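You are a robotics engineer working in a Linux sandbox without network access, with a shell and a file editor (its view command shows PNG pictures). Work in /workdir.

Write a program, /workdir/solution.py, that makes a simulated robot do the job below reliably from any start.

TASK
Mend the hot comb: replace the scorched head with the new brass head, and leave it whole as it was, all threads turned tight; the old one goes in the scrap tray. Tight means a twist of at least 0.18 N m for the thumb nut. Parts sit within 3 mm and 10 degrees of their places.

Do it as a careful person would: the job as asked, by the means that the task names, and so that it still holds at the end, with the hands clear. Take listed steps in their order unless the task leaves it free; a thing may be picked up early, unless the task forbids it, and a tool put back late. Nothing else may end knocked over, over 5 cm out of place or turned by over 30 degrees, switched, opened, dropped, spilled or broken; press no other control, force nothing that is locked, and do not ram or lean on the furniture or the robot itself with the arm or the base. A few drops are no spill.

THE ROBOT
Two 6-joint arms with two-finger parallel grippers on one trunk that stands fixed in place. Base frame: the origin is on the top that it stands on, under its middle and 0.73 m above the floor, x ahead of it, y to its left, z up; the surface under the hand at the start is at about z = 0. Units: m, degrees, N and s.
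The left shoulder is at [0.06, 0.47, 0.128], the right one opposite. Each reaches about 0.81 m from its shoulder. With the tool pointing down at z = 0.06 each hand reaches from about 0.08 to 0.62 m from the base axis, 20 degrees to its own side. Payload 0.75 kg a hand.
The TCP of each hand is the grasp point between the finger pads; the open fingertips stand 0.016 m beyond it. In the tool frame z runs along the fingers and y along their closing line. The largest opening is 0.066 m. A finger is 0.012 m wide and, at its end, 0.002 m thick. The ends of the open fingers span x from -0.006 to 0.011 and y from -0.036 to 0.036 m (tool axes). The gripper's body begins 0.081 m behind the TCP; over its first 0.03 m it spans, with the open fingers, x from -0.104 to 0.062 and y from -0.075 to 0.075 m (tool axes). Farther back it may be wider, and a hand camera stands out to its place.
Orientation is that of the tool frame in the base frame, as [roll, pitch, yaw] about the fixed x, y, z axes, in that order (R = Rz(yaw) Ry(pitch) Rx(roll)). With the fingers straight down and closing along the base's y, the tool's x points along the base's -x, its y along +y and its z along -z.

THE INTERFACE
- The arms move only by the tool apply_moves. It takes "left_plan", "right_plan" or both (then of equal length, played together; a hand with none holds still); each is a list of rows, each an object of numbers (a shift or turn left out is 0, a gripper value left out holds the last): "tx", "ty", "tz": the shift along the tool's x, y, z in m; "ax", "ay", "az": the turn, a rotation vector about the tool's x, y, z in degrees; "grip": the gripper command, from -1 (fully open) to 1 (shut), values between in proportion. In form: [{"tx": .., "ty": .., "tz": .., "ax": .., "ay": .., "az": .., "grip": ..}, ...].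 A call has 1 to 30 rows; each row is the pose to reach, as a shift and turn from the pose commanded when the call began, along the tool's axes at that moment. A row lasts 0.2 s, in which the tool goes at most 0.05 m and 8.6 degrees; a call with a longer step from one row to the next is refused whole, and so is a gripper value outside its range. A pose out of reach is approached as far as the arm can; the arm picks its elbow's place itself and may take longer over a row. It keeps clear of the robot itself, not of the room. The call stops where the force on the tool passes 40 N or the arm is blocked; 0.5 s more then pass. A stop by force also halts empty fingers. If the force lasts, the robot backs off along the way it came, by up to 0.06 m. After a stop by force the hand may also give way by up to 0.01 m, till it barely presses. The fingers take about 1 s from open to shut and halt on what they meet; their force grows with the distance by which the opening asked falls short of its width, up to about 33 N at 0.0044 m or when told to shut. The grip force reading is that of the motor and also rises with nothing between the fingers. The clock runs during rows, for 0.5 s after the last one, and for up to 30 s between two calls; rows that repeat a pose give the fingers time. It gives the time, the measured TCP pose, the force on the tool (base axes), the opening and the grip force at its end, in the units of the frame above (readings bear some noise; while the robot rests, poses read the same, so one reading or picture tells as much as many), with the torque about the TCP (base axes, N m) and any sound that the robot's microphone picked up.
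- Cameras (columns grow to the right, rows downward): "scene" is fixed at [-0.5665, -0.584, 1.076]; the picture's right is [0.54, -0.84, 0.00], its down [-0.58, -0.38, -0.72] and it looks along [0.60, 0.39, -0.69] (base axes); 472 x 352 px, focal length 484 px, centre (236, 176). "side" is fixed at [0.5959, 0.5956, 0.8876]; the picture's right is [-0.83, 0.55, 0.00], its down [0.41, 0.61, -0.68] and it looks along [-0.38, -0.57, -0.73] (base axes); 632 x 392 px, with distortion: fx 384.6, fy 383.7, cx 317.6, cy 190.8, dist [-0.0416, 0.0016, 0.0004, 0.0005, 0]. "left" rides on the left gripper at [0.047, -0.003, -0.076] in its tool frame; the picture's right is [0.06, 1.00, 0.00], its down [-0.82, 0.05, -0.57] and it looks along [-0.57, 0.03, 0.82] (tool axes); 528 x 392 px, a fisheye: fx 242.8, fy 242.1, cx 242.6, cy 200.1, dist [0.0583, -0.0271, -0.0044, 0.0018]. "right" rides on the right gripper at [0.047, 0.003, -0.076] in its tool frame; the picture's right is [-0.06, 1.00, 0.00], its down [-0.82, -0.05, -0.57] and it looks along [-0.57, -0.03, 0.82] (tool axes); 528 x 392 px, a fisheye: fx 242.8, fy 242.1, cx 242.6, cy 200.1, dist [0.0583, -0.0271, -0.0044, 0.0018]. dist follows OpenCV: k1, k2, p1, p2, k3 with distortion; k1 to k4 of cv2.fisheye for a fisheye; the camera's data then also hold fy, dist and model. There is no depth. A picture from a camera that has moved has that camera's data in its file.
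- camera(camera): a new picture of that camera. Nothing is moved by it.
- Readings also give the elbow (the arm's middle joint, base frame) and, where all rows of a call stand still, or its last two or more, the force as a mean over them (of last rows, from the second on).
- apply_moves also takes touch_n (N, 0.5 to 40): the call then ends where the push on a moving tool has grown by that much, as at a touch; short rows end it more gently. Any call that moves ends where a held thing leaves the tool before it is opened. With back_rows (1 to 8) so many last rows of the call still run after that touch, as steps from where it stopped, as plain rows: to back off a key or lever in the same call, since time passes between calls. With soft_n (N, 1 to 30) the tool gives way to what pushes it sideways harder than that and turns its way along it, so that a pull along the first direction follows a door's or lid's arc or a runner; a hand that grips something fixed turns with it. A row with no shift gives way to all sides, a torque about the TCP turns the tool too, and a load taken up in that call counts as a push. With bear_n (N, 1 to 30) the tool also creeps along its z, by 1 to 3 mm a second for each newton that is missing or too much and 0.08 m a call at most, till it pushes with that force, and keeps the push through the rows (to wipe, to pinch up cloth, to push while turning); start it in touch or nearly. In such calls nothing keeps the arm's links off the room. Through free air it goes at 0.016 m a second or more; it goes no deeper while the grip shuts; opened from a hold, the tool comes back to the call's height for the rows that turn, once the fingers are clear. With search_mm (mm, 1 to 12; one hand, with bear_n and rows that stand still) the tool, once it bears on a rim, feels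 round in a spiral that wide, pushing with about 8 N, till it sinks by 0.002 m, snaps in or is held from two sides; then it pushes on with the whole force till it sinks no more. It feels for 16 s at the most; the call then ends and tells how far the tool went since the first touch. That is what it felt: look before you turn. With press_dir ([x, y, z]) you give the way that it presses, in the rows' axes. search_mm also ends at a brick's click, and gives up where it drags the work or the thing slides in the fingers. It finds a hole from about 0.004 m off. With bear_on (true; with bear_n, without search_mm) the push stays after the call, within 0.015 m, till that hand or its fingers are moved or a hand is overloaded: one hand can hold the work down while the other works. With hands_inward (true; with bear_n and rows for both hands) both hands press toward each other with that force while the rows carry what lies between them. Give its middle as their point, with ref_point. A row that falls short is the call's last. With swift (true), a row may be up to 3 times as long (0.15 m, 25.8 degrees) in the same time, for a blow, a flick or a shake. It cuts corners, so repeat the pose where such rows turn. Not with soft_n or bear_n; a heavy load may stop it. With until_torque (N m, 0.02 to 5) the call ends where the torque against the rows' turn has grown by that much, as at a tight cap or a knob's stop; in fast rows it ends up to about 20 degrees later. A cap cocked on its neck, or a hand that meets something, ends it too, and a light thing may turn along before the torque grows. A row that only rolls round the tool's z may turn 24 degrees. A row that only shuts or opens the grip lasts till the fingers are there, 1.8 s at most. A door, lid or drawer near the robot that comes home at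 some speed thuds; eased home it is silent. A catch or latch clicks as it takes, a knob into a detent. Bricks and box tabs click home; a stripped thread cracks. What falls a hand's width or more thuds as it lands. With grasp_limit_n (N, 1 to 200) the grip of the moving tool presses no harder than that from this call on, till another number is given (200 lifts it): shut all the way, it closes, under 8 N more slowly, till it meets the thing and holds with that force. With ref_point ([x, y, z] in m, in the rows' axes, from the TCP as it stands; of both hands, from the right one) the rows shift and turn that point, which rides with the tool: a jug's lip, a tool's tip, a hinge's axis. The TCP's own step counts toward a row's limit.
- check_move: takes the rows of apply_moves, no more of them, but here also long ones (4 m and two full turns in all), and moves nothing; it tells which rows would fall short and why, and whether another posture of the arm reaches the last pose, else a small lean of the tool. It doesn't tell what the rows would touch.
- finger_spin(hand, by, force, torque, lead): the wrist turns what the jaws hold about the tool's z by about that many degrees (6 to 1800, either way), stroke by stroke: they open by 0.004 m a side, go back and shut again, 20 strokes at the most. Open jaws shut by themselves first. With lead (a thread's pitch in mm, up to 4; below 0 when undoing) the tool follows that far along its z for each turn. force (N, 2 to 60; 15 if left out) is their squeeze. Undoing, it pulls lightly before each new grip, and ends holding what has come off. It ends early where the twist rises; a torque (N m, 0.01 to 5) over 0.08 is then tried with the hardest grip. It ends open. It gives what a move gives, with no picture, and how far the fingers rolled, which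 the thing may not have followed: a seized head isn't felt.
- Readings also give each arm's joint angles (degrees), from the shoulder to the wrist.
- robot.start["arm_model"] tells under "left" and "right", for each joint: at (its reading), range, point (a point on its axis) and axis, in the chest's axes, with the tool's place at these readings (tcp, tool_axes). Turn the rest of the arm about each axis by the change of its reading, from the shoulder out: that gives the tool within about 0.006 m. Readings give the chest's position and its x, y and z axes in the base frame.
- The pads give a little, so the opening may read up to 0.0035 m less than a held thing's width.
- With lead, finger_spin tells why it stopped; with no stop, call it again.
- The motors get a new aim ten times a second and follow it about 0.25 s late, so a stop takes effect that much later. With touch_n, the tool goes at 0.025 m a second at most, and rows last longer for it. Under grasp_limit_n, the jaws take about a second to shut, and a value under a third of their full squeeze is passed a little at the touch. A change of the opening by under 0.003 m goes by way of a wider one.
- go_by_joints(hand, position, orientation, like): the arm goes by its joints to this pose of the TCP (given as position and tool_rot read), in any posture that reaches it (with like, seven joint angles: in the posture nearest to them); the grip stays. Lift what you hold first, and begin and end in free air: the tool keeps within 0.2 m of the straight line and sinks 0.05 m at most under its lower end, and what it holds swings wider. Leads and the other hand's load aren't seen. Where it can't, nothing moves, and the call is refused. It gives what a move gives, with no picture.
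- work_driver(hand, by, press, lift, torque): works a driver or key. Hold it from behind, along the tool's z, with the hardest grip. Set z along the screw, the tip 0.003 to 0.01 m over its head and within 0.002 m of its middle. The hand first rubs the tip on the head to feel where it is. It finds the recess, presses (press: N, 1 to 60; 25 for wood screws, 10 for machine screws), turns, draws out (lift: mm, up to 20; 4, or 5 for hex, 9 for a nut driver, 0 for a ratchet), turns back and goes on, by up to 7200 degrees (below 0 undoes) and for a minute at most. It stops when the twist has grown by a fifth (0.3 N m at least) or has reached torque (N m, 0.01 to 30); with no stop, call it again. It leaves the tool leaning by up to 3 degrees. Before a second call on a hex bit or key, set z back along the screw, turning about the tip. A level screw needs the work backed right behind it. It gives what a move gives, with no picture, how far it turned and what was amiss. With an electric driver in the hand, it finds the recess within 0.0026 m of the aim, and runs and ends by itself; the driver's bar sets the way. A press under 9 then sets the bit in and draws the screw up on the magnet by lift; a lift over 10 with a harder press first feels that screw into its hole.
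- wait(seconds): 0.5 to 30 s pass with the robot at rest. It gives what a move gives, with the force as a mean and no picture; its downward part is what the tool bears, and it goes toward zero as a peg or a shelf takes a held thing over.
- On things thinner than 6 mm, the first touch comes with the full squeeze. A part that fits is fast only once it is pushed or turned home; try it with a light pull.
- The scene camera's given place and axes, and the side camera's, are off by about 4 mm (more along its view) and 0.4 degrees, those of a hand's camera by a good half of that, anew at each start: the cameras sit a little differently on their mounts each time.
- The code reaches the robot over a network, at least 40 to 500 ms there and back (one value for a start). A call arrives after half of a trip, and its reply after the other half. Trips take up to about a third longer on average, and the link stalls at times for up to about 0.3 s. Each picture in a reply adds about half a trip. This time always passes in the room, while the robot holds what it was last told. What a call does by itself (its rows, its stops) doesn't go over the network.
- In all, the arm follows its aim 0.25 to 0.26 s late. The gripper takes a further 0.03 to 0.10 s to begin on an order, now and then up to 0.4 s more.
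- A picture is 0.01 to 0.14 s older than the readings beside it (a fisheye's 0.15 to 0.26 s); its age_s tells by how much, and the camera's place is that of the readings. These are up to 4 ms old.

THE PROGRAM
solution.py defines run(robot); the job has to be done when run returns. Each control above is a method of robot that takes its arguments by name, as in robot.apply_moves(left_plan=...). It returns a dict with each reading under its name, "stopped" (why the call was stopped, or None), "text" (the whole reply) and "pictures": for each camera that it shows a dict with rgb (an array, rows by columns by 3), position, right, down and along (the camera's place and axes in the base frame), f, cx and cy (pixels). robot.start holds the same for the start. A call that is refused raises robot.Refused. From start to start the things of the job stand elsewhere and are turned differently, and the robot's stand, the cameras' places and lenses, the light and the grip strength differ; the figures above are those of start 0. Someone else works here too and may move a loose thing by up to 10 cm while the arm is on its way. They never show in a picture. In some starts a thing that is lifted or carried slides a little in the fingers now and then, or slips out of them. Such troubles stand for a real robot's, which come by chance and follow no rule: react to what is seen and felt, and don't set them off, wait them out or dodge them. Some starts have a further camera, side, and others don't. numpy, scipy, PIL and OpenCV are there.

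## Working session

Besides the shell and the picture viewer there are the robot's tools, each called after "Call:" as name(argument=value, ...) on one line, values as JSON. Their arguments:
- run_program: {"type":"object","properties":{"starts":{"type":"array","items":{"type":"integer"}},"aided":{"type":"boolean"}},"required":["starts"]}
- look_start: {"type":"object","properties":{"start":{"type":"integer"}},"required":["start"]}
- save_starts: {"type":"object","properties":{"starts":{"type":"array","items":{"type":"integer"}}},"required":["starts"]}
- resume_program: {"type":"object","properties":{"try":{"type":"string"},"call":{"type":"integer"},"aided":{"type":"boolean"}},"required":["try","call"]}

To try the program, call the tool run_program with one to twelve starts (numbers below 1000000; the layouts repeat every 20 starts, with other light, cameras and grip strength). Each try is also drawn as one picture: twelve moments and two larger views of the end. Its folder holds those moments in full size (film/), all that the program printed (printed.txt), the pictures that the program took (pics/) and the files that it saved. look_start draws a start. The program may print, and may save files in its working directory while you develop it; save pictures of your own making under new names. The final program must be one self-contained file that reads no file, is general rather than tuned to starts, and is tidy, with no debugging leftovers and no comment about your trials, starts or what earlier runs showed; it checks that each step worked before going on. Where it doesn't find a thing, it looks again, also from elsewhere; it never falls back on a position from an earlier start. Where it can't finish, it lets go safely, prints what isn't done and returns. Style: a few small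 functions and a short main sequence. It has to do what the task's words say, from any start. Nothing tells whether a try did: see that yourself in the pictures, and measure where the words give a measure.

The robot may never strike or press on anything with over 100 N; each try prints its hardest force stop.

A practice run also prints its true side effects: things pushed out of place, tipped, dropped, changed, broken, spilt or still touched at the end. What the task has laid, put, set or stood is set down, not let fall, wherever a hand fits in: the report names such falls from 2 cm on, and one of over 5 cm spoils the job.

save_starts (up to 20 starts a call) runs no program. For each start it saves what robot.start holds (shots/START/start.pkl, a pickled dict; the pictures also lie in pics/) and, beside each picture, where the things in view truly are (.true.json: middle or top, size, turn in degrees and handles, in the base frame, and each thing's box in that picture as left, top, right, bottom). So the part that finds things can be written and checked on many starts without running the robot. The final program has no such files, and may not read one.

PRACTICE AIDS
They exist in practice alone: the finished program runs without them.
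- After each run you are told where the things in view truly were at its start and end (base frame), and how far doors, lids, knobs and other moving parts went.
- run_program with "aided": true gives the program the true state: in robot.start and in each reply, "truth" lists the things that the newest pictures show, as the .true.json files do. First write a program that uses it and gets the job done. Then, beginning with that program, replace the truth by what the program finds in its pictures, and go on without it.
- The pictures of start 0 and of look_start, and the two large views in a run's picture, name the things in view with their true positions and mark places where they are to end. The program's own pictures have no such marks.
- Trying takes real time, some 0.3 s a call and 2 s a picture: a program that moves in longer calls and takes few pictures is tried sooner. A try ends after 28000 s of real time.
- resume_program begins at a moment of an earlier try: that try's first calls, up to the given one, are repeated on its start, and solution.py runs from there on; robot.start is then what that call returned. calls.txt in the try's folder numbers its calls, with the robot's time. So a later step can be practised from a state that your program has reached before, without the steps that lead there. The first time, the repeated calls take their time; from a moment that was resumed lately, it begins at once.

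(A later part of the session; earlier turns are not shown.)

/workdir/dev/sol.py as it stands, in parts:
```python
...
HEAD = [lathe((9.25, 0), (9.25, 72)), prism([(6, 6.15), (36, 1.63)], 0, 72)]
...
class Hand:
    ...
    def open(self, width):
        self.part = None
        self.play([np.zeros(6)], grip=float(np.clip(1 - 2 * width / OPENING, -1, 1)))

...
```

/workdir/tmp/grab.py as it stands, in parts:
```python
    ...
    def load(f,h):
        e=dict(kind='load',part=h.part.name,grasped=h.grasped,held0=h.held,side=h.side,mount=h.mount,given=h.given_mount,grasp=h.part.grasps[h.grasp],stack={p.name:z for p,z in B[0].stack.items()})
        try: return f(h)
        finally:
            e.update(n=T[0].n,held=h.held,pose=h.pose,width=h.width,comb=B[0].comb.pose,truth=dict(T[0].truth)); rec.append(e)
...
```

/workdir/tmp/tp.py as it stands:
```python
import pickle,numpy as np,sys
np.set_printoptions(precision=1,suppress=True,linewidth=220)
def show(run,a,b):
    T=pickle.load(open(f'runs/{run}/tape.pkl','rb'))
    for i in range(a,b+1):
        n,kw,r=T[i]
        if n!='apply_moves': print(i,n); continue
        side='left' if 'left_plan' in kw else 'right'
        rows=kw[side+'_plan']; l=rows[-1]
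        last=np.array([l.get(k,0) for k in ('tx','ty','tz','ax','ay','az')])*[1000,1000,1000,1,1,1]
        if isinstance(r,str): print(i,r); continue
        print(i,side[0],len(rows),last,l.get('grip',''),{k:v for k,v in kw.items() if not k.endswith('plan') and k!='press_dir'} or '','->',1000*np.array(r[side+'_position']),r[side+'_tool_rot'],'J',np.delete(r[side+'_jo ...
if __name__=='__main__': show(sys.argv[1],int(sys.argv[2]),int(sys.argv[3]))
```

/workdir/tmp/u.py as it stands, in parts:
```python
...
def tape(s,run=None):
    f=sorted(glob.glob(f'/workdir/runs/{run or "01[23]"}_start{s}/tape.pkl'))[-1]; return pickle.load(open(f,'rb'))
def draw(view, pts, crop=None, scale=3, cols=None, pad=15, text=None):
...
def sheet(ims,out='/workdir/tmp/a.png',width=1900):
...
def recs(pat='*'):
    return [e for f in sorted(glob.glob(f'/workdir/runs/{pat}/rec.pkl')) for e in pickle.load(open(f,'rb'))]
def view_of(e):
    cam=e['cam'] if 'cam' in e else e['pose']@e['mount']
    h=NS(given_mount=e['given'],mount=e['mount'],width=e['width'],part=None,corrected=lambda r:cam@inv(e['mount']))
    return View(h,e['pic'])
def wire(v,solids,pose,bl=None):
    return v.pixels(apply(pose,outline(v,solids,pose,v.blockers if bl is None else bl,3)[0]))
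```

```bash
cd /workdir; cat tmp/truth.py | head -30; python - <<'E'
import json,glob
for s in range(20):
    f=sorted(glob.glob(f'shots/{s}/pics/*.true.json'))
    seen={}
    for g in f:
        d=json.load(open(g))
        things=d if isinstance(d,list) else d.get('things',d)
        for t in things:
            if isinstance(t,dict) and 'brass' in t.get('name',''): seen=t
    print(s,{k:v for k,v in seen.items() if k not in('box','name')})
E
```

```text
import json,glob
def truth(s):
    seen={}
    for f in glob.glob(f'/workdir/shots/{s}/pics/*.true.json'):
        for t in json.load(open(f))['things']:
            seen[t['name']]=t
    return seen
0 {'centre': [0.076, -0.257, 0.007], 'size': [0.045, 0.018, 0.072], 'yaw': -7.0, 'tilt': 90, 'foot_top_z': [-0.007, 0.02]}
1 {'centre': [0.174, 0.033, 0.036], 'size': [0.045, 0.018, 0.072], 'yaw': 121.0, 'tilt': 0, 'foot_top_z': [0.0, 0.072]}
2 {'centre': [0.082, -0.077, 0.036], 'size': [0.045, 0.018, 0.072], 'yaw': -106.0, 'tilt': 0, 'foot_top_z': [0.0, 0.072]}
3 {'centre': [0.212, 0.109, 0.036], 'size': [0.045, 0.018, 0.072], 'yaw': 168.0, 'tilt': 0, 'foot_top_z': [0.0, 0.072]}
4 {'centre': [0.294, -0.08, 0.036], 'size': [0.045, 0.018, 0.072], 'yaw': 100.0, 'tilt': 0, 'foot_top_z': [0.0, 0.072]}
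5 {'centre': [0.3, -0.158, 0.007], 'size': [0.045, 0.018, 0.072], 'yaw': 165.0, 'tilt': 90, 'foot_top_z': [-0.007, 0.02]}
6 {'centre': [0.362, -0.064, 0.036], 'size': [0.045, 0.018, 0.072], 'yaw': 76.0, 'tilt': 0, 'foot_top_z': [0.0, 0.072]}
7 {'centre': [0.132, -0.204, 0.036], 'size': [0.045, 0.018, 0.072], 'yaw': -149.0, 'tilt': 0, 'foot_top_z': [0.0, 0.072]}
8 {'centre': [0.197, -0.087, 0.036], 'size': [0.045, 0.018, 0.072], 'yaw': -121.0, 'tilt': 0, 'foot_top_z': [0.0, 0.072]}
9 {'centre': [0.482, -0.144, 0.007], 'size': [0.045, 0.018, 0.072], 'yaw': -129.0, 'tilt': 90, 'foot_top_z': [-0.007, 0.02]}
10 {'centre': [0.186, -0.182, 0.036], 'size': [0.045, 0.018, 0.072], 'yaw': -125.0, 'tilt': 0, 'foot_top_z': [0.0, 0.072]}
11 {'centre': [0.142, -0.183, 0.036], 'size': [0.045, 0.018, 0.072], 'yaw': -136.0, 'tilt': 0, 'foot_top_z': [0.0, 0.072]}
12 {'centre': [0.05, -0.312, 0.036], 'size': [0.045, 0.018, 0.072], 'yaw': 168.0, 'tilt': 0, 'foot_top_z': [0.0, 0.072]}
13 {'centre': [0.189, -0.231, 0.036], 'size': [0.045, 0.018, 0.072], 'yaw': 80.0, 'tilt': 0, 'foot_top_z': [0.0, 0.072]}
14 {'centre': [0.257, -0.179, 0.036], 'size': [0.045, 0.018, 0.072], 'yaw': -146.0, 'tilt': 0, 'foot_top_z': [0.0, 0.072]}
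15 {'centre': [0.099, -0.092, 0.036], 'size': [0.045, 0.018, 0.072], 'yaw': -27.0, 'tilt': 0, 'foot_top_z': [0.0, 0.072]}
16 {'centre': [0.126, -0.01, 0.023], 'size': [0.045, 0.018, 0.072], 'yaw': -119.0, 'tilt': 90, 'foot_top_z': [0.0, 0.045]}
17 {'centre': [0.137, -0.082, 0.036], 'size': [0.045, 0.018, 0.072], 'yaw': 26.0, 'tilt': 0, 'foot_top_z': [0.0, 0.072]}
18 {'centre': [0.184, 0.012, 0.036], 'size': [0.045, 0.018, 0.072], 'yaw': 169.0, 'tilt': 0, 'foot_top_z': [0.0, 0.072]}
19 {'centre': [0.138, -0.131, 0.007], 'size': [0.045, 0.018, 0.072], 'yaw': 40.0, 'tilt': 90, 'foot_top_z': [-0.007, 0.02]}
```

```bash
cd /workdir; cat > tmp/f1.py <<'E'
from u import *
ims=[]
for s,ns in ((60,(180,202,205,216,225,230,233)),(79,(194,197,217,222,225)),(62,())):
    T=pickle.load(open(f'runs/018_start{s}/tape.pkl','rb'))
    for e in recs(f'018_start{s}'):
        if e['kind']=='see' and e['thing']=='brass head' and (e['n'] in ns or s==62):
            v=view_of(e); p=wire(v,HEAD,e['after'])
            x0,y0=np.maximum(p.min(0)-12,0).astype(int); x1,y1=(p.max(0)+12).astype(int)
            ims.append(draw(v,[],(x0,y0,min(x1,528),min(y1,392)),460,text=f"{s}/{e['n']}"))
sheet(ims)
E
cd tmp && sed -i "s#open(f'runs#open(f'/workdir/runs#" f1.py && python f1.py
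```

```text
(no output)
```

View /workdir/tmp/a.png

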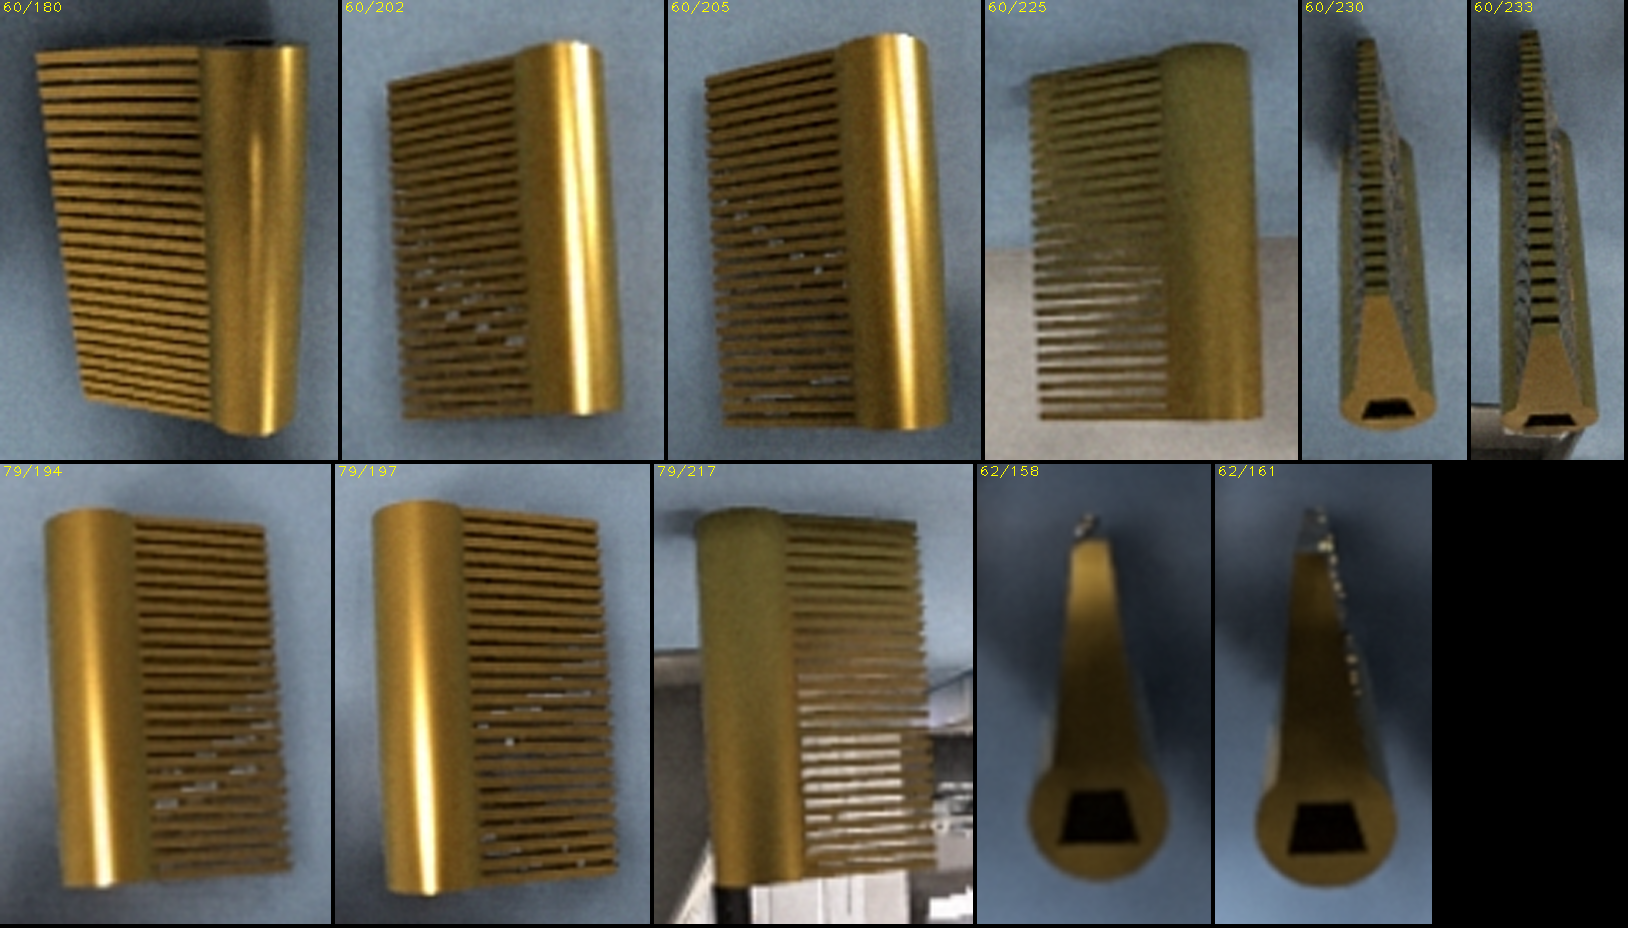

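```bash
cd /workdir; grep -nE "load|MISHAP|PLAN|shut|find" runs/017_start50/log.txt | cut -c1-210 | sed -n '10,75p'; echo; grep -nE "load|MISHAP|PLAN" runs/018_start61/log.txt | cut -c1-210 | head -14; python tmp/tp.py 018_start61 144 152
```

```text
31:[65]   shut ()  t 153.7 p [135.5 -48.4 241.9] w 24.3 F [0.2, 6.5, 7.2] M [-0.31, -0.02, 0.03]  
34:[69]   shut ()  t 162.7 p [135.7 -48.8 242.1] w 24.5 F [-1.2, -7.9, 1.3] M [0.23, -0.08, 0.03]  
37:[73]   shut ()  t 171.4 p [135.9 -48.5 241.9] w 24.9 F [1.3, 6.2, 6.8] M [-0.28, -0.05, 0.01]  
41:     opt 4.6[78] PLAN thumb nut right w 26.0 pick [136.4 -50.  246. ] lean 20 hd 80 goal [  70. -280.    0.] lean 20 hd -15 direct
45:[88]   shut ()  t 192.0 p [137.6 -49.8 244.6] w 25.5 F [0.5, 0.0, 3.0] M [-0.09, -0.03, -0.02]  
46:[91]   load 0.63/0.64 slip [-1.7  0.   0.8  0.1  0.7 -0.5] in comb [ -0.1   0.6 250.8   0.5  -0.8   0.7] mid [137.  -49.3 260.9] truth [139 -51 262] y-137.0 t0
47:[95]   load 0.62/0.62 slip [-1.6  0.   0.6  0.1  1.5 -0.3] in comb [240.2 -24.2  32.8  -0.4  -0.8 -94.8] mid [  70.  -279.5   40.9] truth [  74 -281   41] y127.0 t1
51:     opt 4.9[104] PLAN heat guard right w 26.5 pick [136.4 -51.9 226.8] lean 30 hd 80 goal [ 160. -310.    0.] lean 30 hd 165 direct
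55:[115]   shut ()  t 231.6 p [137.2 -51.5 224.6] w 25.4 F [0.5, 2.3, 4.2] M [-0.22, 0.09, -0.01]  
56:[118]   load 0.70/0.70 slip [-1.3 -0.1  0.4 -0.2 -0.3  0.2] in comb [  0.   -0.3 248.8  -0.3  -0.8   0.4] mid [134.4 -61.9 255. ] truth [136 -63 255] y-100.0 t1
57:[122]   load 0.82/0.82 slip [-1.4 -0.   0.5 -0.1 -0.6 -0.1] in comb [253.6  68.5  34.7  -0.1   0.3  85.5] mid [ 171.3 -312.9   38.8] truth [ 169 -316   38] y-15.0 t0
61:     opt 7.8[131] PLAN scorched head left w 18.5 pick [138.  -43.9 167.8] lean 39 hd -100 goal [199.5 206.2   3.9] lean 40 hd -115 direct
65:[146]   shut ()  t 284.9 p [138.1 -45.4 168.1] w 17.6 F [-2.9, 8.9, 0.6] M [-0.23, -0.01, 0.11]  
66:[149]   load 0.76/0.76 slip [-0.2 -0.1 -0.  -0.1 -1.7  0.3] in comb [ -0.6   0.2 248.2  -0.6  -0.4  -0.3] mid [135.2 -61.5 284.4] truth [138 -63 284] y-100.0 t1
67:[152]   load 0.85/0.85 slip [-0.1 -0.1  0.1 -0.  -1.3  0.2] in comb [-260.9   14.9   92.6    0.2   -0.4  -14.3] mid [193.1 194.3 131.1] truth [194 192 127] y-115.0 t0
69:[156]   load 0.81/0.81 slip [-0.2 -0.1  0.2  0.  -0.8  0.1] in comb [-251.7   -1.1   36.6   -1.    -0.7   75. ] mid [194.2 195.   75. ] truth [193 194  70] y-25.0 t1
73:     opt 11.9[165] PLAN brass head right w 18.5 pick [ 191.5 -170.8   61.4] lean 20 hd 55 goal [137.4 -48.3 135.2] lean 21 hd 80 direct
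77:[178]   shut ()  t 340.1 p [ 190.3 -171.2   60.5] w 17.6 F [-1.5, -1.1, 4.5] M [-0.25, 0.0, -0.02]  
78:[181]   load 0.73/0.73 slip [-1.2 -0.1  0.   0.2 -1.3 -0.5] in comb [114.2  75.8  31.    1.1  -0.5 -24.1] mid [ 183.8 -184.    66.2] truth [ 185 -186   66] y-124.0 t1
79:[183]   load 0.72/0.73 slip [-1.2 -0.1  0.1  0.2 -1.3 -0.6] in comb [  1.6   2.3 257.3   0.4   0.9  -0.2] mid [136.5 -65.1 293.1] truth [138 -66 293] y-101.0 t1
81:[185]   load 0.75/0.75 slip [-1.  -0.1 -0.2  0.1 -1.2 -0.6] in comb [  0.7 -27.7 252.2   0.   -0.1   0.5] mid [107.5 -58.1 288.3] truth [109 -59 287] y-100.0 t1
83:[187]   load 0.73/0.73 slip [-1.2 -0.1  0.1  0.1 -1.4 -0.6] in comb [ -0.9  24.8 251.9  -0.3   0.2  -0.1] mid [159.4 -66.2 287.9] truth [161 -67 287] y-101.0 t0
86:[192]   load 0.73/0.74 slip [-0.9 -0.1 -0.2  0.2 -1.2 -0.7] in comb [  0.4  -0.1 245.6   0.3  -0.7   0.1] mid [134.5 -62.4 281.8] truth [136 -63 280] y-100.0 t1
89:[195]   load 0.70/0.71 slip [-0.7 -0.1 -0.4  0.2 -0.9 -0.8] in comb [  0.4  -1.1 238.8   0.   -0.1  -0. ] mid [133.6 -62.5 274.9] truth [136 -62 273] y-101.0 t0
92:[198]   load 0.75/0.75 slip [-1.  -0.1 -0.1  0.1 -1.2 -0.6] in comb [ -0.1   0.3 232.2  -0.2   0.1  -0.4] mid [135.1 -62.4 268.2] truth [137 -63 266] y-101.0 t0
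95:[200]   load 0.78/0.77 slip [-1.  -0.1 -0.1 -0.  -1.1 -0.5] in comb [ -0.5   1.5 208.4  -0.3   0.1  -0.6] mid [136.5 -62.  244.4] truth [138 -63 243] y-101.0 t0
98:[202]   load 0.79/0.79 slip [-1.  -0.1 -0.1 -0.2 -0.7 -0.6] in comb [  0.1   1.3 182.4  -0.6  -0.4  -0.5] mid [136.4 -62.1 218.5] truth [138 -63 217] y-101.0 t1
101:[204]   load 0.75/0.76 slip [-0.9 -0.1 -0.2 -0.3 -0.6 -0.7] in comb [  0.2   0.7 158.2  -0.7  -0.1  -0.4] mid [136.  -62.  194.3] truth [138 -63 192] y-101.0 t1
104:[206]   load 0.71/0.71 slip [-0.6 -0.1 -0.4 -0.3 -0.3 -0.7] in comb [  0.3   0.7 141.3  -0.5   0.1  -0.1] mid [135.9 -62.1 177.3] truth [138 -63 175] y-100.0 t0
107:[208]   load 0.72/0.72 slip [-0.9 -0.1 -0.4 -0.3 -0.1 -1. ] in comb [ -0.3   0.8 137.   -0.5   0.4   0.1] mid [136.1 -61.7 173. ] truth [138 -63 171] y-100.0 t0
110:[210]   load 0.71/0.71 slip [-0.8 -0.1 -0.3 -0.3  0.1 -1. ] in comb [ -0.4   0.9 137.1  -0.5   0.3   0.1] mid [136.3 -61.7 173.1] truth [138 -63 171] y-100.0 t0
113:[212]   load 0.69/0.74 slip [-0. -0. -0.  0.  0.  0.] in comb [  0.6   0.8 137.   -0.7   0.3  -0.9] mid [135.8 -62.7 173. ] truth [137 -63 171] y-101.0 t1
116:[214]   load 0.73/0.73 slip [ 0.1 -0.  -0.8  0.5 -0.4  0.1] in comb [  0.2   0.7 137.   -0.6   0.5  -1.6] mid [135.5 -62.3 173. ] truth [137 -63 171] y-102.0 t1
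119:[216]   load 0.73/0.73 slip [-0.1  0.  -1.1  0.9 -0.9  0.1] in comb [ -0.4   0.8 136.9  -0.8   0.8   0.6] mid [136.4 -62.1 172.8] truth [138 -63 171] y-100.0 t1
121:[216] MISHAP ('the brass head would not go down the rod',)
123:[217]   shut ()  t 428.6 p [138.5 -51.5 195.3] w 17.6 F [-6.0, -3.8, 8.9] M [-0.08, -0.18, -0.01]  
124:[219]   load 0.74/0.74 slip [-0.3  0.  -0.7  0.1 -2.7  1. ] in comb [ -1.9  13.9 238.9  -1.4   1.1  -1.6] mid [149.1 -64.  274.7] truth [151 -64 272] y-102.0 t2
125:[222]   load 0.77/0.77 slip [-0.3  0.1 -0.5  0.1 -2.8  1. ] in comb [156.3 -71.   35.1  -0.2   0.7  -4.6] mid [  36.2 -202.2   69.6] truth [  38 -204   69] y-105.0 t0
129:     opt 7.7[231] PLAN brass head right w 18.5 pick [  38.5 -190.    33.5] lean 20 hd 75 goal [137.6 -48.  135.1] lean 20 hd 80 direct
133:[241]   shut ()  t 460.2 p [  40.1 -191.2   33.1] w 17.6 F [-1.9, -0.2, 4.7] M [-0.29, 0.0, -0.11]  
134:[244]   load 0.71/0.72 slip [-1.4 -0.   0.2  0.  -0.7  0.9] in comb [160.5 -68.3  31.1  -0.   -0.8  -5.4] mid [  38.2 -205.4   66. ] truth [  39 -208   66] y-106.0 t1
135:[245] MISHAP ('the brass head slipped out of the fingers',)
141:[260] find brass head 2 True [ -56.1 -109.9    9.3] [ -51.1 -147.9    6.5] truth [ -48 -150    7] y-12.0 t90
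142:     opt inf     opt 14.0     opt 43.2     opt inf     opt inf     opt inf     opt inf[260] PLAN brass head right w 44.8 pick [ -51.  -147.9   15.1] lean -30 hd -102 goal [ 310. -310.    0.] lean 60 hd 87 D
146:[271]   shut ()  t 515.1 p [ -50.9 -145.5   15.9] w 44.0 F [1.4, -3.1, 1.7] M [0.11, 0.02, 0.11]  
147:[274]   load 0.88/0.88 slip [2.  0.  0.3 0.3 0.2 0.1] in comb [  96.9 -178.2   41.3   60.6   72.1   59.2] mid [ -49.9 -148.8   38.3] truth [ -46 -153   38] y-13.0 t90
148:[279]   load 0.88/0.88 slip [2.1 0.  0.1 0.2 0.8 0.3] in comb [226.9 216.2  35.5   0.7  -0.4 -94.6] mid [ 296.8 -305.6   69.7] truth [ 294 -307   69] y165.0 t1
152:     opt 8.0[288] PLAN brass head right w 18.5 pick [ 304.3 -310.8   33.2] lean 30 hd -15 goal [137.5 -48.1 135.1] lean 30 hd 80 direct
156:[301]   shut ()  t 566.0 p [ 301.8 -309.6   31.6] w 17.6 F [-2.4, -1.8, 3.4] M [0.02, 0.04, -0.03]  
157:[304]   load 0.66/0.66 slip [-0.5 -0.  -0.5  0.4 -0.3  1.3] in comb [231.7 209.6  31.7   0.3  -1.1 -96.3] mid [ 290.5 -308.5   66.1] truth [ 290 -310   66] y164.0 t1
158:[307]   load 0.63/0.63 slip [-0.2 -0.1 -0.6  0.4 -0.2  1.3] in comb [  0.3   0.4 250.5  -0.1  -0.2   0.1] mid [135.6 -62.7 286.6] truth [136 -64 285] y-100.0 t0
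160:[309]   load 0.64/0.64 slip [-0.4 -0.1 -0.5  0.7 -0.3  1.4] in comb [  0.6 -26.  251.1   0.2  -0.2   0. ] mid [109.5 -58.4 287.2] truth [111 -59 286] y-100.0 t0
162:[311]   load 0.67/0.66 slip [-0.8 -0.2 -0.3  0.7 -0.3  1.4] in comb [ -0.8  24.6 251.5  -0.    0.1  -0.1] mid [159.6 -66.2 287.5] truth [160 -68 286] y-100.0 t1
165:[316]   load 0.64/0.63 slip [-0.1 -0.1 -0.7  0.4 -0.2  1.3] in comb [  0.5  -0.2 246.8  -0.2  -0.4   0.3] mid [135.2 -62.7 282.9] truth [136 -63 281] y-100.0 t0
168:[319]   load 0.61/0.61 slip [-0.4 -0.  -0.5  0.4 -0.3  1.2] in comb [ -0.8  -0.3 237.8   0.2   0.   -0.2] mid [135.  -61.5 273.8] truth [136 -63 272] y-101.0 t1
171:[322]   load 0.62/0.63 slip [-0.5 -0.  -0.4  0.4 -0.3  1.2] in comb [ -0.1  -0.  232.9  -0.4   0.1   0.3] mid [135.6 -62.4 268.9] truth [137 -64 267] y-100.0 t1
174:[324]   load 0.63/0.64 slip [-0.6 -0.2 -0.4  0.8 -0.3  1.3] in comb [ -0.3   1.2 210.7  -0.1   0.5  -0.1] mid [136.6 -62.4 246.6] truth [138 -64 245] y-100.0 t1
177:[326]   load 0.64/0.64 slip [-0.7 -0.2 -0.3  0.7 -0.3  1.2] in comb [ -1.2   1.6 190.   -0.2   1.2  -0.4] mid [137.1 -61.9 225.7] truth [138 -64 225] y-101.0 t2
180:[328]   load 0.63/0.63 slip [-0.5 -0.2 -0.5  0.6  0.4  0.8] in comb [ -1.    1.7 178.2  -0.1   0.9  -0.1] mid [137.1 -61.9 214. ] truth [138 -63 213] y-100.0 t1
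183:[330]   load 0.63/0.63 slip [-0.6 -0.1 -0.6  0.5  0.9  0.6] in comb [ -1.    1.5 161.4  -0.1   0.4  -0. ] mid [137.1 -61.4 197.4] truth [138 -63 196] y-100.0 t1
186:[332]   load 0.61/0.60 slip [-0.2 -0.1 -0.2  0.2 -0.8  0.5] in comb [ -1.4   1.4 143.9  -0.3   1.9   0.3] mid [137.1 -61.8 179.5] truth [138 -63 179] y-100.0 t1
189:[334]   load 0.63/0.63 slip [ 0.1 -0.1 -0.5  0.4 -0.1  0.4] in comb [ -1.3   1.4 135.4  -0.1   1.5   0.2] mid [137.  -61.5 171. ] truth [138 -63 171] y-100.0 t0
193:     opt 5.0[339] PLAN heat guard right w 26.5 pick [ 161.6 -313.7   19.7] lean 30 hd 166 goal [137.8 -48.7 207.1] lean 30 hd 80 direct
197:[351]   shut ()  t 629.5 p [ 160.3 -313.3   19.7] w 25.4 F [1.4, 1.8, 2.6] M [-0.04, 0.07, 0.04]  
198:[354]   load 0.77/0.77 slip [ 0.4 -0.   0.4 -0.3 -0.3 -1.4] in comb [260.8  64.3  32.   -1.4   0.3  87.6] mid [ 167.3 -318.1   35.5] truth [ 166 -321   36] y-13.0 t1
199:[358]   load 0.32/0.59 slip [0. 0. 0. 0. 0. 0.] in comb [ -2.1  -0.6 252.2  -2.1  -2.5  -7.2] mid [134.1 -58.9 258.7] truth [135 -59 256] y-109.0 t2

41:     opt 4.7[80] PLAN thumb nut right w 26.0 pick [132.6 -52.1 245.6] lean 20 hd 80 goal [ 220. -280.    0.] lean 20 hd -15 direct
46:[93]   load 0.62/0.64 slip [-1.  -0.   1.1 -0.   0.7 -0. ] in comb [  0.    0.6 249.4  -0.1  -1.    0.1] mid [133.3 -51.5 259.5] truth [139 -51 261] y-137.0 t0
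47:[96]   load 0.65/0.66 slip [-1.1 -0.1  1.4 -0.   1.6  0.2] in comb [207.7 127.7  38.5  -1.3  -0.1 -95.1] mid [ 222.6 -277.5   47.6] truth [ 229 -273   50] y128.0 t1
51:     opt 5.1[105] PLAN heat guard left w 26.5 pick [133.5 -49.1 226.8] lean 30 hd -100 goal [ 10. 230.   0.] lean 30 hd -15 direct
56:[122]   load 0.80/0.80 slip [-0.9 -0.1  0.7  1.   0.7  3.6] in comb [ -0.8  -0.8 254.    0.6   1.2  -3.6] mid [129.3 -62.2 259.7] truth [136 -63 259] y-103.0 t1
57:[126]   load 0.44/0.63 slip [ 0. -0.  0. -0.  0. -0.] in comb [-252.4 -173.2   30.3   -0.1    2.1   81.6] mid [ 20.2 225.4  37.2] truth [ 29 224  34] y-17.0 t3
61:     opt 8.2[135] PLAN scorched head left w 18.5 pick [133.6 -45.8 167.6] lean 40 hd -100 goal [176.6 197.    3.9] lean 40 hd -25 direct
66:[150] MISHAP ('the scorched head has shifted in the fingers',)
69:[152] MISHAP ('the scorched head has shifted in the fingers',)
72:[154] MISHAP ('the scorched head has shifted in the fingers',)
75:[156] MISHAP ('the scorched head has shifted in the fingers',)
78:[158] MISHAP ('the scorched head has shifted in the fingers',)
81:[160] MISHAP ('the scorched head has shifted in the fingers',)
84:[162] MISHAP ('the scorched head has shifted in the fingers',)
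144 l 2 [ 0.   0.2  5.9 -0.2 -0.2  0.1]   -> [138.8 -48.6 178.2] [177.9, 41.4, 78.9] J [ 75.9  10.3  96.1  24.4  36.9 -39.3] F [-0.5, 4.9, 0.3] w 0.043 
145 l 2 [ 1.6 -1.1  3.8  0.2  0.2 -0.1]   -> [137.3 -50.2 174.8] [178.0, 41.3, 78.7] J [ 76.1  10.7  96.1  24.7  36.6 -39.6] F [-2.7, 6.3, -1.5] w 0.043 
146 l 2 [ 0.6 -0.   2.5  0.   0.1 -0.2]   -> [137.1 -50.9 172.2] [178.3, 41.1, 78.8] J [ 76.1  11.1  96.   24.8  36.7 -39.7] F [-1.3, 6.3, 0.0] w 0.043 
147 l 1 [0. 0. 0. 0. 0. 0.] 1.0  -> [136.9 -51.3 172. ] [178.2, 41.0, 78.7] J [ 76.2  11.2  95.9  24.7  36.7 -39.6] F [-1.7, 10.8, 0.4] w 0.0177 
148 l 5 [-13.    0.4 -15.    0.   -0.   -0. ]   -> [136.8 -51.1 180. ] [178.7, 39.9, 78.9] J [ 76.2  11.2  93.8  22.9  39.7 -37.5] F [-0.4, 1.0, -7.9] w 0.0177 
149 l 12 [-69.1   1.5 -82.9   0.   -0.1  -0.2]   -> [137.3 -51.4 284.5] [179.2, 39.8, 79.3] J [ 76.    9.5  76.   17.4  58.4 -28.7] F [1.2, -1.9, -6.4] w 0.0177 
150 camera
151 l 1 [0. 0. 0. 0. 0. 0.] 1.0  -> [137.2 -51.1 285.6] [179.2, 39.9, 79.3] J [ 76.    9.4  75.9  17.4  58.4 -28.7] F [0.5, -1.1, -5.3] w 0.0177 
152 camera
```

```bash
cd /workdir; sed -n '133,141p;199,260p' runs/017_start50/log.txt | cut -c1-230; python tmp/tp.py 017_start50 243 247; cat runs/017_start50/printed.txt | tail -5; sed -n '56,68p' runs/018_start61/log.txt | cut -c1-230; python - <<'E'
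import pickle
T=pickle.load(open('/workdir/runs/017_start50/tape.pkl','rb'))
print(T[245][2]['text'])
T=pickle.load(open('/workdir/runs/018_start61/tape.pkl','rb'))
for n in (141,150,152): print(n,[t for t in T[n][2].get('truth',[]) if 'scorch' in t['name']])
print(T[149][2]['text'])
E
```

```text
[241]   shut ()  t 460.2 p [  40.1 -191.2   33.1] w 17.6 F [-1.9, -0.2, 4.7] M [-0.29, 0.0, -0.11]  
[244]   load 0.71/0.72 slip [-1.4 -0.   0.2  0.  -0.7  0.9] in comb [160.5 -68.3  31.1  -0.   -0.8  -5.4] mid [  38.2 -205.4   66. ] truth [  39 -208   66] y-106.0 t1
[245] MISHAP ('the brass head slipped out of the fingers',)
Trying again: the brass head slipped out of the fingers.
[250]   see comb 0.80 |x| 0.4 at [137.8 -46.8   0.2] yaw -100.3 dhand [ 0.4 -0.2 -0.6 -0.  -0.1  0. ]
[250]   on rod brass head None col 0.74 truth [ -48 -150    7] y-12.0 t90
[253]   see comb 0.71 |x| 1.5 at [137.8 -46.9   0.1] yaw -100.3 dhand [ 2.   1.4 -0.5  0.2 -0.2  0.1]
[253]   on rod brass head None col 0.74 truth [ -48 -150    7] y-12.0 t90
[260] find brass head 2 True [ -56.1 -109.9    9.3] [ -51.1 -147.9    6.5] truth [ -48 -150    7] y-12.0 t90
[358]   load 0.32/0.59 slip [0. 0. 0. 0. 0. 0.] in comb [ -2.1  -0.6 252.2  -2.1  -2.5  -7.2] mid [134.1 -58.9 258.7] truth [135 -59 256] y-109.0 t2
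[358]   see comb 0.75 |x| 0.5 at [138.2 -47.    0.1] yaw -100.3 dhand [ 0.1 -0.2 -0.1 -0.1 -0.  -0. ]
[360]   load 0.70/0.73 slip [ 0.1 -0.1  0.5  0.8 -3.5  0.3] in comb [  0.7 -24.1 245.6   0.2   3.3  -0.6] mid [111.5 -58.3 250.8] truth [113 -59 249] y-101.0 t5
[360]   see comb 0.64 |x| 0.5 at [138.2 -47.    0.1] yaw -100.2 dhand [ 0.1 -0.1 -0.1 -0.  -0.  -0. ]
[362]   load 0.72/0.76 slip [ 0.  0.  0. -0.  0. -0.] in comb [ -0.1  22.8 254.8   0.1   1.2   0.3] mid [158.  -65.7 260.6] truth [159 -67 259] y-100.0 t2
[362]   see comb 0.69 |x| 0.5 at [138.2 -47.    0.1] yaw -100.2 dhand [ 0.  0.  0. -0.  0.  0.]
[366]   approach [-0.6  0.3 -0.3 -0.1 -0.  -0.1]  t 649.5 p [137.3 -49.6 269.9] w 25.1 F [0.9, -1.1, 1.2] M [0.12, 0.04, -0.03]  
[367]   load 0.79/0.80 slip [-0.  -0.   0.1  0.5 -0.2 -0.5] in comb [ -0.5  -0.3 249.5   0.6   0.2   0.3] mid [135.4 -61.1 255.5] truth [137 -63 254] y-100.0 t1
[367]   see comb 0.77 |x| 0.3 at [138.2 -47.    0.1] yaw -100.2 dhand [ 0.1  0.  -0.  -0.  -0.  -0. ]
[370]   approach [ 0.9 -0.   2.7 -0.3 -0.1 -0.3]  t 652.8 p [137.8 -49.5 256.6] w 25.2 F [0.0, 4.5, 2.9] M [-0.26, -0.01, -0.05]  
[371]   load 0.79/0.80 slip [-0.  -0.   0.2  0.5 -0.2 -0.6] in comb [ -0.5   0.  236.1  -0.    0.1   0.5] mid [135.8 -61.  242.1] truth [137 -63 241] y-100.0 t1
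[371]   see comb 0.80 |x| 0.8 at [138.2 -47.    0.1] yaw -100.2 dhand [-0.1  0.3  0.1  0.   0.  -0. ]
[373]   approach [-1.1 -0.7 -0.5 -0.  -0.2 -0. ]  t 655.1 p [138.4 -49.2 254. ] w 25.2 F [0.4, 2.6, 3.5] M [-0.24, 0.0, 0.0]  
[374]   load 0.79/0.80 slip [-0.   0.   0.3  0.5 -0.3 -0.7] in comb [ -0.9   0.5 233.4  -0.1   0.2   0.1] mid [136.3 -60.7 239.4] truth [138 -63 238] y-101.0 t1
[374]   see comb 0.78 |x| 0.7 at [138.2 -47.    0.1] yaw -100.2 dhand [-0.  -0.2  0.1 -0.   0.  -0. ]
[375]   press (5,) {'rows': 8} t 657.6 p [138.7 -49.2 231.6] w 25.2 F [-0.2, 1.8, 3.4] M [-0.21, 0.0, -0.02]  
[376]   load 0.72/0.73 slip [ 0.  -0.   0.3  0.5 -0.1 -0.8] in comb [ -0.8   0.8 211.   -0.    0.3   0. ] mid [136.6 -60.6 217. ] truth [138 -63 216] y-101.0 t1
[376]   see comb 0.65 |x| 0.7 at [138.2 -47.    0.1] yaw -100.2 dhand [ 0.3 -0.1 -0.1 -0.  -0.   0. ]
[377]   press (8,) {'rows': 8} t 660.1 p [138.8 -48.5 228.4] w 25.1 F [-0.3, -1.7, 9.2] M [-0.26, 0.07, 0.02]  
[378]   load 0.72/0.72 slip [-0.1  0.   0.3  0.7  1.1 -0.7] in comb [ -1.8   0.7 207.9   0.1   0.1  -0.2] mid [136.6 -59.6 213.9] truth [138 -62 213] y-101.0 t0
[378]   see comb 0.68 |x| 0.6 at [138.2 -47.    0.1] yaw -100.2 dhand [ 0.1 -0.  -0.   0.   0.   0. ]
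[379]   press (4,) {'rows': 3} t 661.6 p [138.9 -48.5 228.4] w 25.1 F [-1.1, -3.2, 4.7] M [0.18, -0.04, 0.0]  
[383]   on rod heat guard 208.37683602439938 col 0.89 truth [138 -63 213] y-101.0 t1
     opt 5.0[383] PLAN thumb nut right w 26.0 pick [  72.3 -277.    21.1] lean 30 hd -165 goal [137.8 -49.  225.1] lean 31 hd 80 direct
[386]   see thumb nut 0.65 |x| 1.0 at [  73.1 -277.9   -0. ] yaw 165.2 dhand [-3.7 -0.5 -0.3  0.1  0.  -0.1]
[389]   see thumb nut 0.67 |x| 1.0 at [  73.3 -277.8   -0.1] yaw 165.2 dhand [-0.2 -0.1 -0.2  0.1  0.  -0.1]
[393]   approach [ 0.  -0.1 -0.   0.  -0.1 -0.1]  t 681.7 p [  75.9 -277.    21.1] w 50.0 F [1.7, 0.7, 2.9] M [-0.15, 0.1, 0.12]  
[394]   shut ()  t 682.9 p [  75.3 -277.2   20.6] w 24.1 F [-0.2, -0.5, 0.8] M [0.09, -0.08, -0.02]  
[397]   load 0.57/0.62 slip [ 0. -0.  0.  0.  0.  0.] in comb [243.2 -25.   31.4   1.4  -0.4 -94.7] mid [  70.1 -282.    39.4] truth [  71 -286   40] y128.0 t1
[401]   load 0.63/0.65 slip [ 0.2  0.1  0.3  0.1 -1.5 -0.9] in comb [ -4.   -0.8 253.1   2.5   0.2 150.5] mid [137.3 -45.5 263.2] truth [139 -49 263] y12.0 t2
[401]   see comb 0.72 |x| 0.6 at [138.  -47.    0.1] yaw -100.2 dhand [-0.2 -0.4  0.3 -0.1  0.1 -0.1]
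[403]   load 0.64/0.63 slip [-0.2  0.1  0.7  0.2 -1.6 -0.9] in comb [  1.6 -24.7 249.8   0.3   0.  150.3] mid [112.9 -46.6 259.9] truth [114 -50 260] y12.0 t1
[403]   see comb 0.74 |x| 0.9 at [138.  -47.    0.1] yaw -100.2 dhand [-0.   0.2  0.1  0.   0.  -0. ]
[405]   load 0.65/0.65 slip [ 0.6  0.1 -0.3  0.1 -1.2 -0.9] in comb [  0.9  24.4 251.3  -0.3  -0.2 149.9] mid [161.4 -54.5 261.4] truth [163 -57 261] y11.0 t1
[405]   see comb 0.74 |x| 0.5 at [138.  -47.    0.1] yaw -100.2 dhand [-0.2  0.2  0.1 -0.   0.  -0. ]
[409]   approach [ 0.6  0.1  1.7 -0.1 -0.  -0.4]  t 703.7 p [137.  -52.1 268.9] w 24.1 F [1.6, 7.3, 0.7] M [0.23, 0.02, 0.02]  
[410]   load 0.65/0.65 slip [ 0.2  0.   0.3  0.1 -1.5 -0.9] in comb [ -1.   -0.1 246.9   0.5  -0.  150.4] mid [137.6 -48.3 257.1] truth [139 -51 257] y12.0 t1
[410]   see comb 0.68 |x| 1.0 at [138.  -47.    0.1] yaw -100.2 dhand [ 0.2 -0.2 -0.1 -0.  -0.   0. ]
[412]   approach [ 0.4  0.2 -0.4  0.1  0.2  0.2]  t 706.0 p [136.7 -53.5 261. ] w 24.1 F [2.7, 6.9, 2.6] M [-0.26, 0.04, -0.02]  
[413]   load 0.66/0.66 slip [-0.1  0.   0.6  0.2 -1.7 -1.2] in comb [  0.3  -0.2 238.9   0.   -0.2 150. ] mid [137.3 -49.5 249. ] truth [139 -53 250] y11.0 t1
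[413]   see comb 0.64 |x| 0.6 at [138.  -47.    0.1] yaw -100.2 dhand [-0.1  0.2  0.   0.   0.   0. ]
[415]   approach [ 0.3  0.4  0.2  0.  -0.2  0. ]  t 708.4 p [136.5 -53.3 254.3] w 24.1 F [1.5, 6.0, 2.7] M [-0.24, 0.04, -0.02]  
[416]   load 0.66/0.66 slip [-0.   0.1  0.5  0.2 -1.6 -1.4] in comb [  0.2  -0.4 232.2   0.1  -0.2 150.1] mid [137.1 -49.3 242.3] truth [138 -53 243] y11.0 t1
[416]   see comb 0.65 |x| 0.9 at [138.  -47.    0.1] yaw -100.2 dhand [ 0.2  0.1 -0.2  0.  -0.   0. ]
[417]   press (5,) {'rows': 8} t 710.9 p [136.6 -52.8 251.8] w 24.1 F [1.3, 3.8, 8.8] M [-0.21, 0.08, -0.03]  
[418]   load 0.68/0.67 slip [-0.   0.   0.6  0.2 -1.6 -1.2] in comb [ -0.7  -0.4 229.8   1.3   0.2 149.9] mid [137.3 -48.6 239.9] truth [138 -53 240] y11.0 t1
[418]   see comb 0.61 |x| 0.7 at [138.  -47.    0.1] yaw -100.2 dhand [-0.  -0.1 -0.   0.   0.   0. ]
[419]   press (7,) {'search_mm': 4} t 719.1 p [138.3 -51.  246.5] w 24.1 F [0.3, -1.5, -1.8] M [0.04, 0.08, 0.01] stopped in row 6 (right hand): it sank and bears again, or is held from two sides; the commanded pose is now t ['the
[420]   load 0.59/0.59 slip [-0.3 -0.1  0.4  0.   0.4 -0.1] in comb [ -3.    0.9 224.7   0.    1.  149.7] mid [139.1 -46.5 234.8] truth [140 -50 235] y12.0 t0
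[420]   see comb 0.64 |x| 0.5 at [138.  -47.    0.1] yaw -100.2 dhand [-0.1  0.1 -0.1  0.   0.  -0. ]
[421]   press (4,) {'rows': 3} t 720.7 p [138.2 -51.1 246.5] w 24.1 F [0.0, -1.4, 10.7] M [-0.48, 0.17, -0.03]  
[425]   on rod thumb nut 225.63096344743178 col 0.69 truth [140 -50 235] y12.0 t0
[427]   see comb 0.69 |x| 0.2 at [138.  -47.    0.1] yaw -100.3 dhand [-0.2 -0.   0.1  0.   0.   0. ]
[429]   roll (-90,)  t 731.9 p [136.6 -48.1 251.4] w 66.0 F [-1.0, -4.6, -2.3] M [-0.1, 0.04, 0.03]  
[430]   see comb 0.70 |x| 1.6 at [137.9 -47.1   0.1] yaw -100.3 dhand [ 0.5 -0.4 -0.1 -0.1 -0.1  0.3]
[431]   roll (180,)  t 734.3 p [136.4 -49.3 251.4] w 66.0 F [-1.0, -6.4, -2.9] M [0.05, -0.08, -0.03]  
[432]   see comb 0.70 |x| 1.9 at [138.  -47.1   0.1] yaw -100.3 dhand [-0.4  0.4  0.1  0.   0.  -0.4]
[433]   roll (-90,)  t 735.9 p [137.2 -48.2 251.6] w 66.0 F [-0.1, 0.6, 2.5] M [-0.23, 0.08, -0.01]  
[434]   see comb 0.64 |x| 1.8 at [137.9 -47.    0.1] yaw -100.3 dhand [-0.3  0.3  0.2  0.   0.   0.2]
[437]   approach [-0.9  0.7  1.8  0.   0.2 -0.1]  t 739.1 p [137.1 -48.1 240.9] w 66.0 F [0.8, 3.0, 3.0] M [-0.24, 0.02, 0.01]  
[439]   roll (-160.9,)  t 742.2 p [136.6 -47.7 238.5] w 42.0 F [-0.6, -2.3, -0.9] M [-0.01, -0.04, 0.0]  
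[440]   shut ()  t 743.4 p [136.8 -47.6 238.6] w 25.8 F [-0.2, 2.6, 4.7] M [-0.28, -0.03, -0.06]  
243 r 3 [ -6.5  -0.9 -16.3   0.2  -0.1   0.1]   -> [  38.7 -193.1   64.2] [-178.5, 20.1, -102.6] J [101.2 -15.7 142.9 -16.1  36.   35.7] F [-0.1, 1.0, -6.9] w 0.0176 
244 camera
245 r 16 [-227.7  -68.9 -147.7   -0.1   -0.1   -3.5]   -> [  53.6 -156.6  214. ] [-178.0, 20.6, -102.9] J [ 96.7 -20.7 116.2  -9.5  66.   22.3] F [-0.2, 6.2, 2.8] w 0.0 stopped in row 9 (right hand): the held thing left the tool; the commanded pose is now the measured one
246 r 1 [0. 0. 0. 0. 0. 0.] 0.3939393939393939  -> [  54.1 -157.1  213.5] [-177.8, 20.7, -102.8] J [ 96.7 -20.8 116.4  -9.8  65.8  22.5] F [-0.2, 5.6, 4.1] w 0.02 
247 r 8 [ -2.6  -2.4 -69.6   0.2  -0.1   0.5]   -> [  48.9 -180.3  275.1] [-178.0, 20.6, -103.1] J [ 98.6 -24.9 107.8  -9.5  78.7  22.4] F [0.6, 1.6, -3.9] w 0.02 
[216] MISHAP ('the brass head would not go down the rod',)
[245] MISHAP ('the brass head slipped out of the fingers',)
[475] MISHAP ('the thumb nut is not tight yet',)
The comb is mended.
[122]   load 0.80/0.80 slip [-0.9 -0.1  0.7  1.   0.7  3.6] in comb [ -0.8  -0.8 254.    0.6   1.2  -3.6] mid [129.3 -62.2 259.7] truth [136 -63 259] y-103.0 t1
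[126]   load 0.44/0.63 slip [ 0. -0.  0. -0.  0. -0.] in comb [-252.4 -173.2   30.3   -0.1    2.1   81.6] mid [ 20.2 225.4  37.2] truth [ 29 224  34] y-17.0 t3
[130]   approach [ 0.  -0.   0.1 -0.   0.1 -0.1]  t 321.4 p [  5.1 231.4  25.9] w 25.3 F [-1.1, -1.7, 4.0] M [0.14, -0.12, 0.16]  
[131]   press (4,) {'rows': 8} t 324.0 p [  4.7 231.1  23. ] w 25.3 F [-0.4, 0.0, 3.3] M [-0.09, 0.12, -0.11]  
[135]   see heat guard 0.72 |x| 0.9 at [ 10.6 229.8   0. ] yaw -14.0 dhand [ 2.1 -0.3  1.2 -0.  -0.2  1.3]
     opt 8.2[135] PLAN scorched head left w 18.5 pick [133.6 -45.8 167.6] lean 40 hd -100 goal [176.6 197.    3.9] lean 40 hd -25 direct
[139]   see comb 0.62 |x| 0.7 at [133.5 -49.6   0.1] yaw -100.2 dhand [ 0.1 -0.2 -0.7 -0.   0.  -0. ]
[142]   see comb 0.62 |x| 1.3 at [133.4 -49.5   0. ] yaw -100.2 dhand [ 0.4 -0.4 -0.3  0.  -0.  -0.1]
[146]   approach [ 0.5 -0.1 -0.1  0.2  0.1  0.2]  t 352.6 p [133.4 -45.3 167.4] w 43.0 F [-1.3, 6.3, 0.0] M [0.09, -0.05, -0.03]  
[147]   shut ()  t 354.2 p [133.3 -45.7 167.2] w 17.7 F [-1.7, 10.8, 0.4] M [-0.3, -0.01, 0.11]  
[150] MISHAP ('the scorched head has shifted in the fingers',)
Trying again: the scorched head has shifted in the fingers.
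[151]   shut ()  t 361.7 p [133.9 -45.7 281.8] w 17.7 F [0.5, -1.1, -5.3] M [-0.2, 0.02, 0.05]  
time: 466.5
left_position: [0.3016, 0.4701, 0.326]
left_tool_rot: [-179.6, -1.1, -179.9]
left_force: [-0.1, -0.4, 0.1]
left_moment: [0.02, 0.02, 0.01]
left_grip_width: 0.0656
left_gripper_force: 0.0
left_joint angles: [-0.4, -18.6, 0.0, 90.3, 0.5, 109.5, -0.2]
left_elbow: [0.0211, 0.4701, 0.431]
right_position: [0.0536, -0.1566, 0.214]
right_tool_rot: [-178.0, 20.6, -102.9]
right_force: [-0.2, 6.2, 2.8]
right_moment: [-0.23, 0.04, -0.07]
right_grip_width: 0.0
right_gripper_force: 24.6
right_joint angles: [96.7, -20.7, 0.0, 116.2, -9.5, 66.0, 22.3]
right_elbow: [0.066, -0.52, 0.4301]
right joints allow a turn about the tool's z of: [150.0, -190.0]
chest position: [-0.0001, -0.0, 0.1279]
chest axes: [[1.0, 0.0, 0.0], [0.0, 1.0, 0.0], [0.0, 0.0, 1.0]]
heard: thud
stopped in row 9 (right hand): the held thing left the tool; the commanded pose is now the measured one
141 [{'name': 'scorched head', 'centre': [0.137, -0.063, 0.171], 'size': [0.045, 0.018, 0.072], 'yaw': -100.0, 'tilt': 0, 'foot_top_z': [0.135, 0.207]}]
150 [{'name': 'scorched head', 'centre': [0.138, -0.063, 0.233], 'size': [0.045, 0.018, 0.072], 'yaw': -99.0, 'tilt': 0, 'foot_top_z': [0.197, 0.269]}]
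152 [{'name': 'scorched head', 'centre': [0.138, -0.063, 0.234], 'size': [0.045, 0.018, 0.072], 'yaw': -99.0, 'tilt': 0, 'foot_top_z': [0.198, 0.27]}]
time: 359.6
left_position: [0.1373, -0.0514, 0.2845]
left_tool_rot: [179.2, 39.8, 79.3]
left_force: [1.2, -1.9, -6.4]
left_moment: [-0.31, -0.01, 0.08]
left_grip_width: 0.0177
left_gripper_force: 33.2
left_joint angles: [76.0, 9.5, 0.0, 76.0, 17.4, 58.4, -28.7]
left_elbow: [0.0859, 0.365, 0.414]
right_position: [0.299, -0.4698, 0.3277]
right_tool_rot: [179.6, 0.0, 179.7]
right_force: [1.3, 0.3, 0.0]
right_moment: [-0.02, 0.0, 0.02]
right_grip_width: 0.066
right_gripper_force: 0.1
right_joint angles: [-0.3, -19.6, 0.0, 90.8, 0.4, 108.9, 0.1]
right_elbow: [0.0149, -0.4701, 0.431]
left joints allow a turn about the tool's z of: [140.0, -200.0]
chest position: [0.0001, -0.0, 0.128]
chest axes: [[1.0, 0.0, 0.0], [0.0, 1.0, 0.0], [0.0, 0.0, 1.0]]
```

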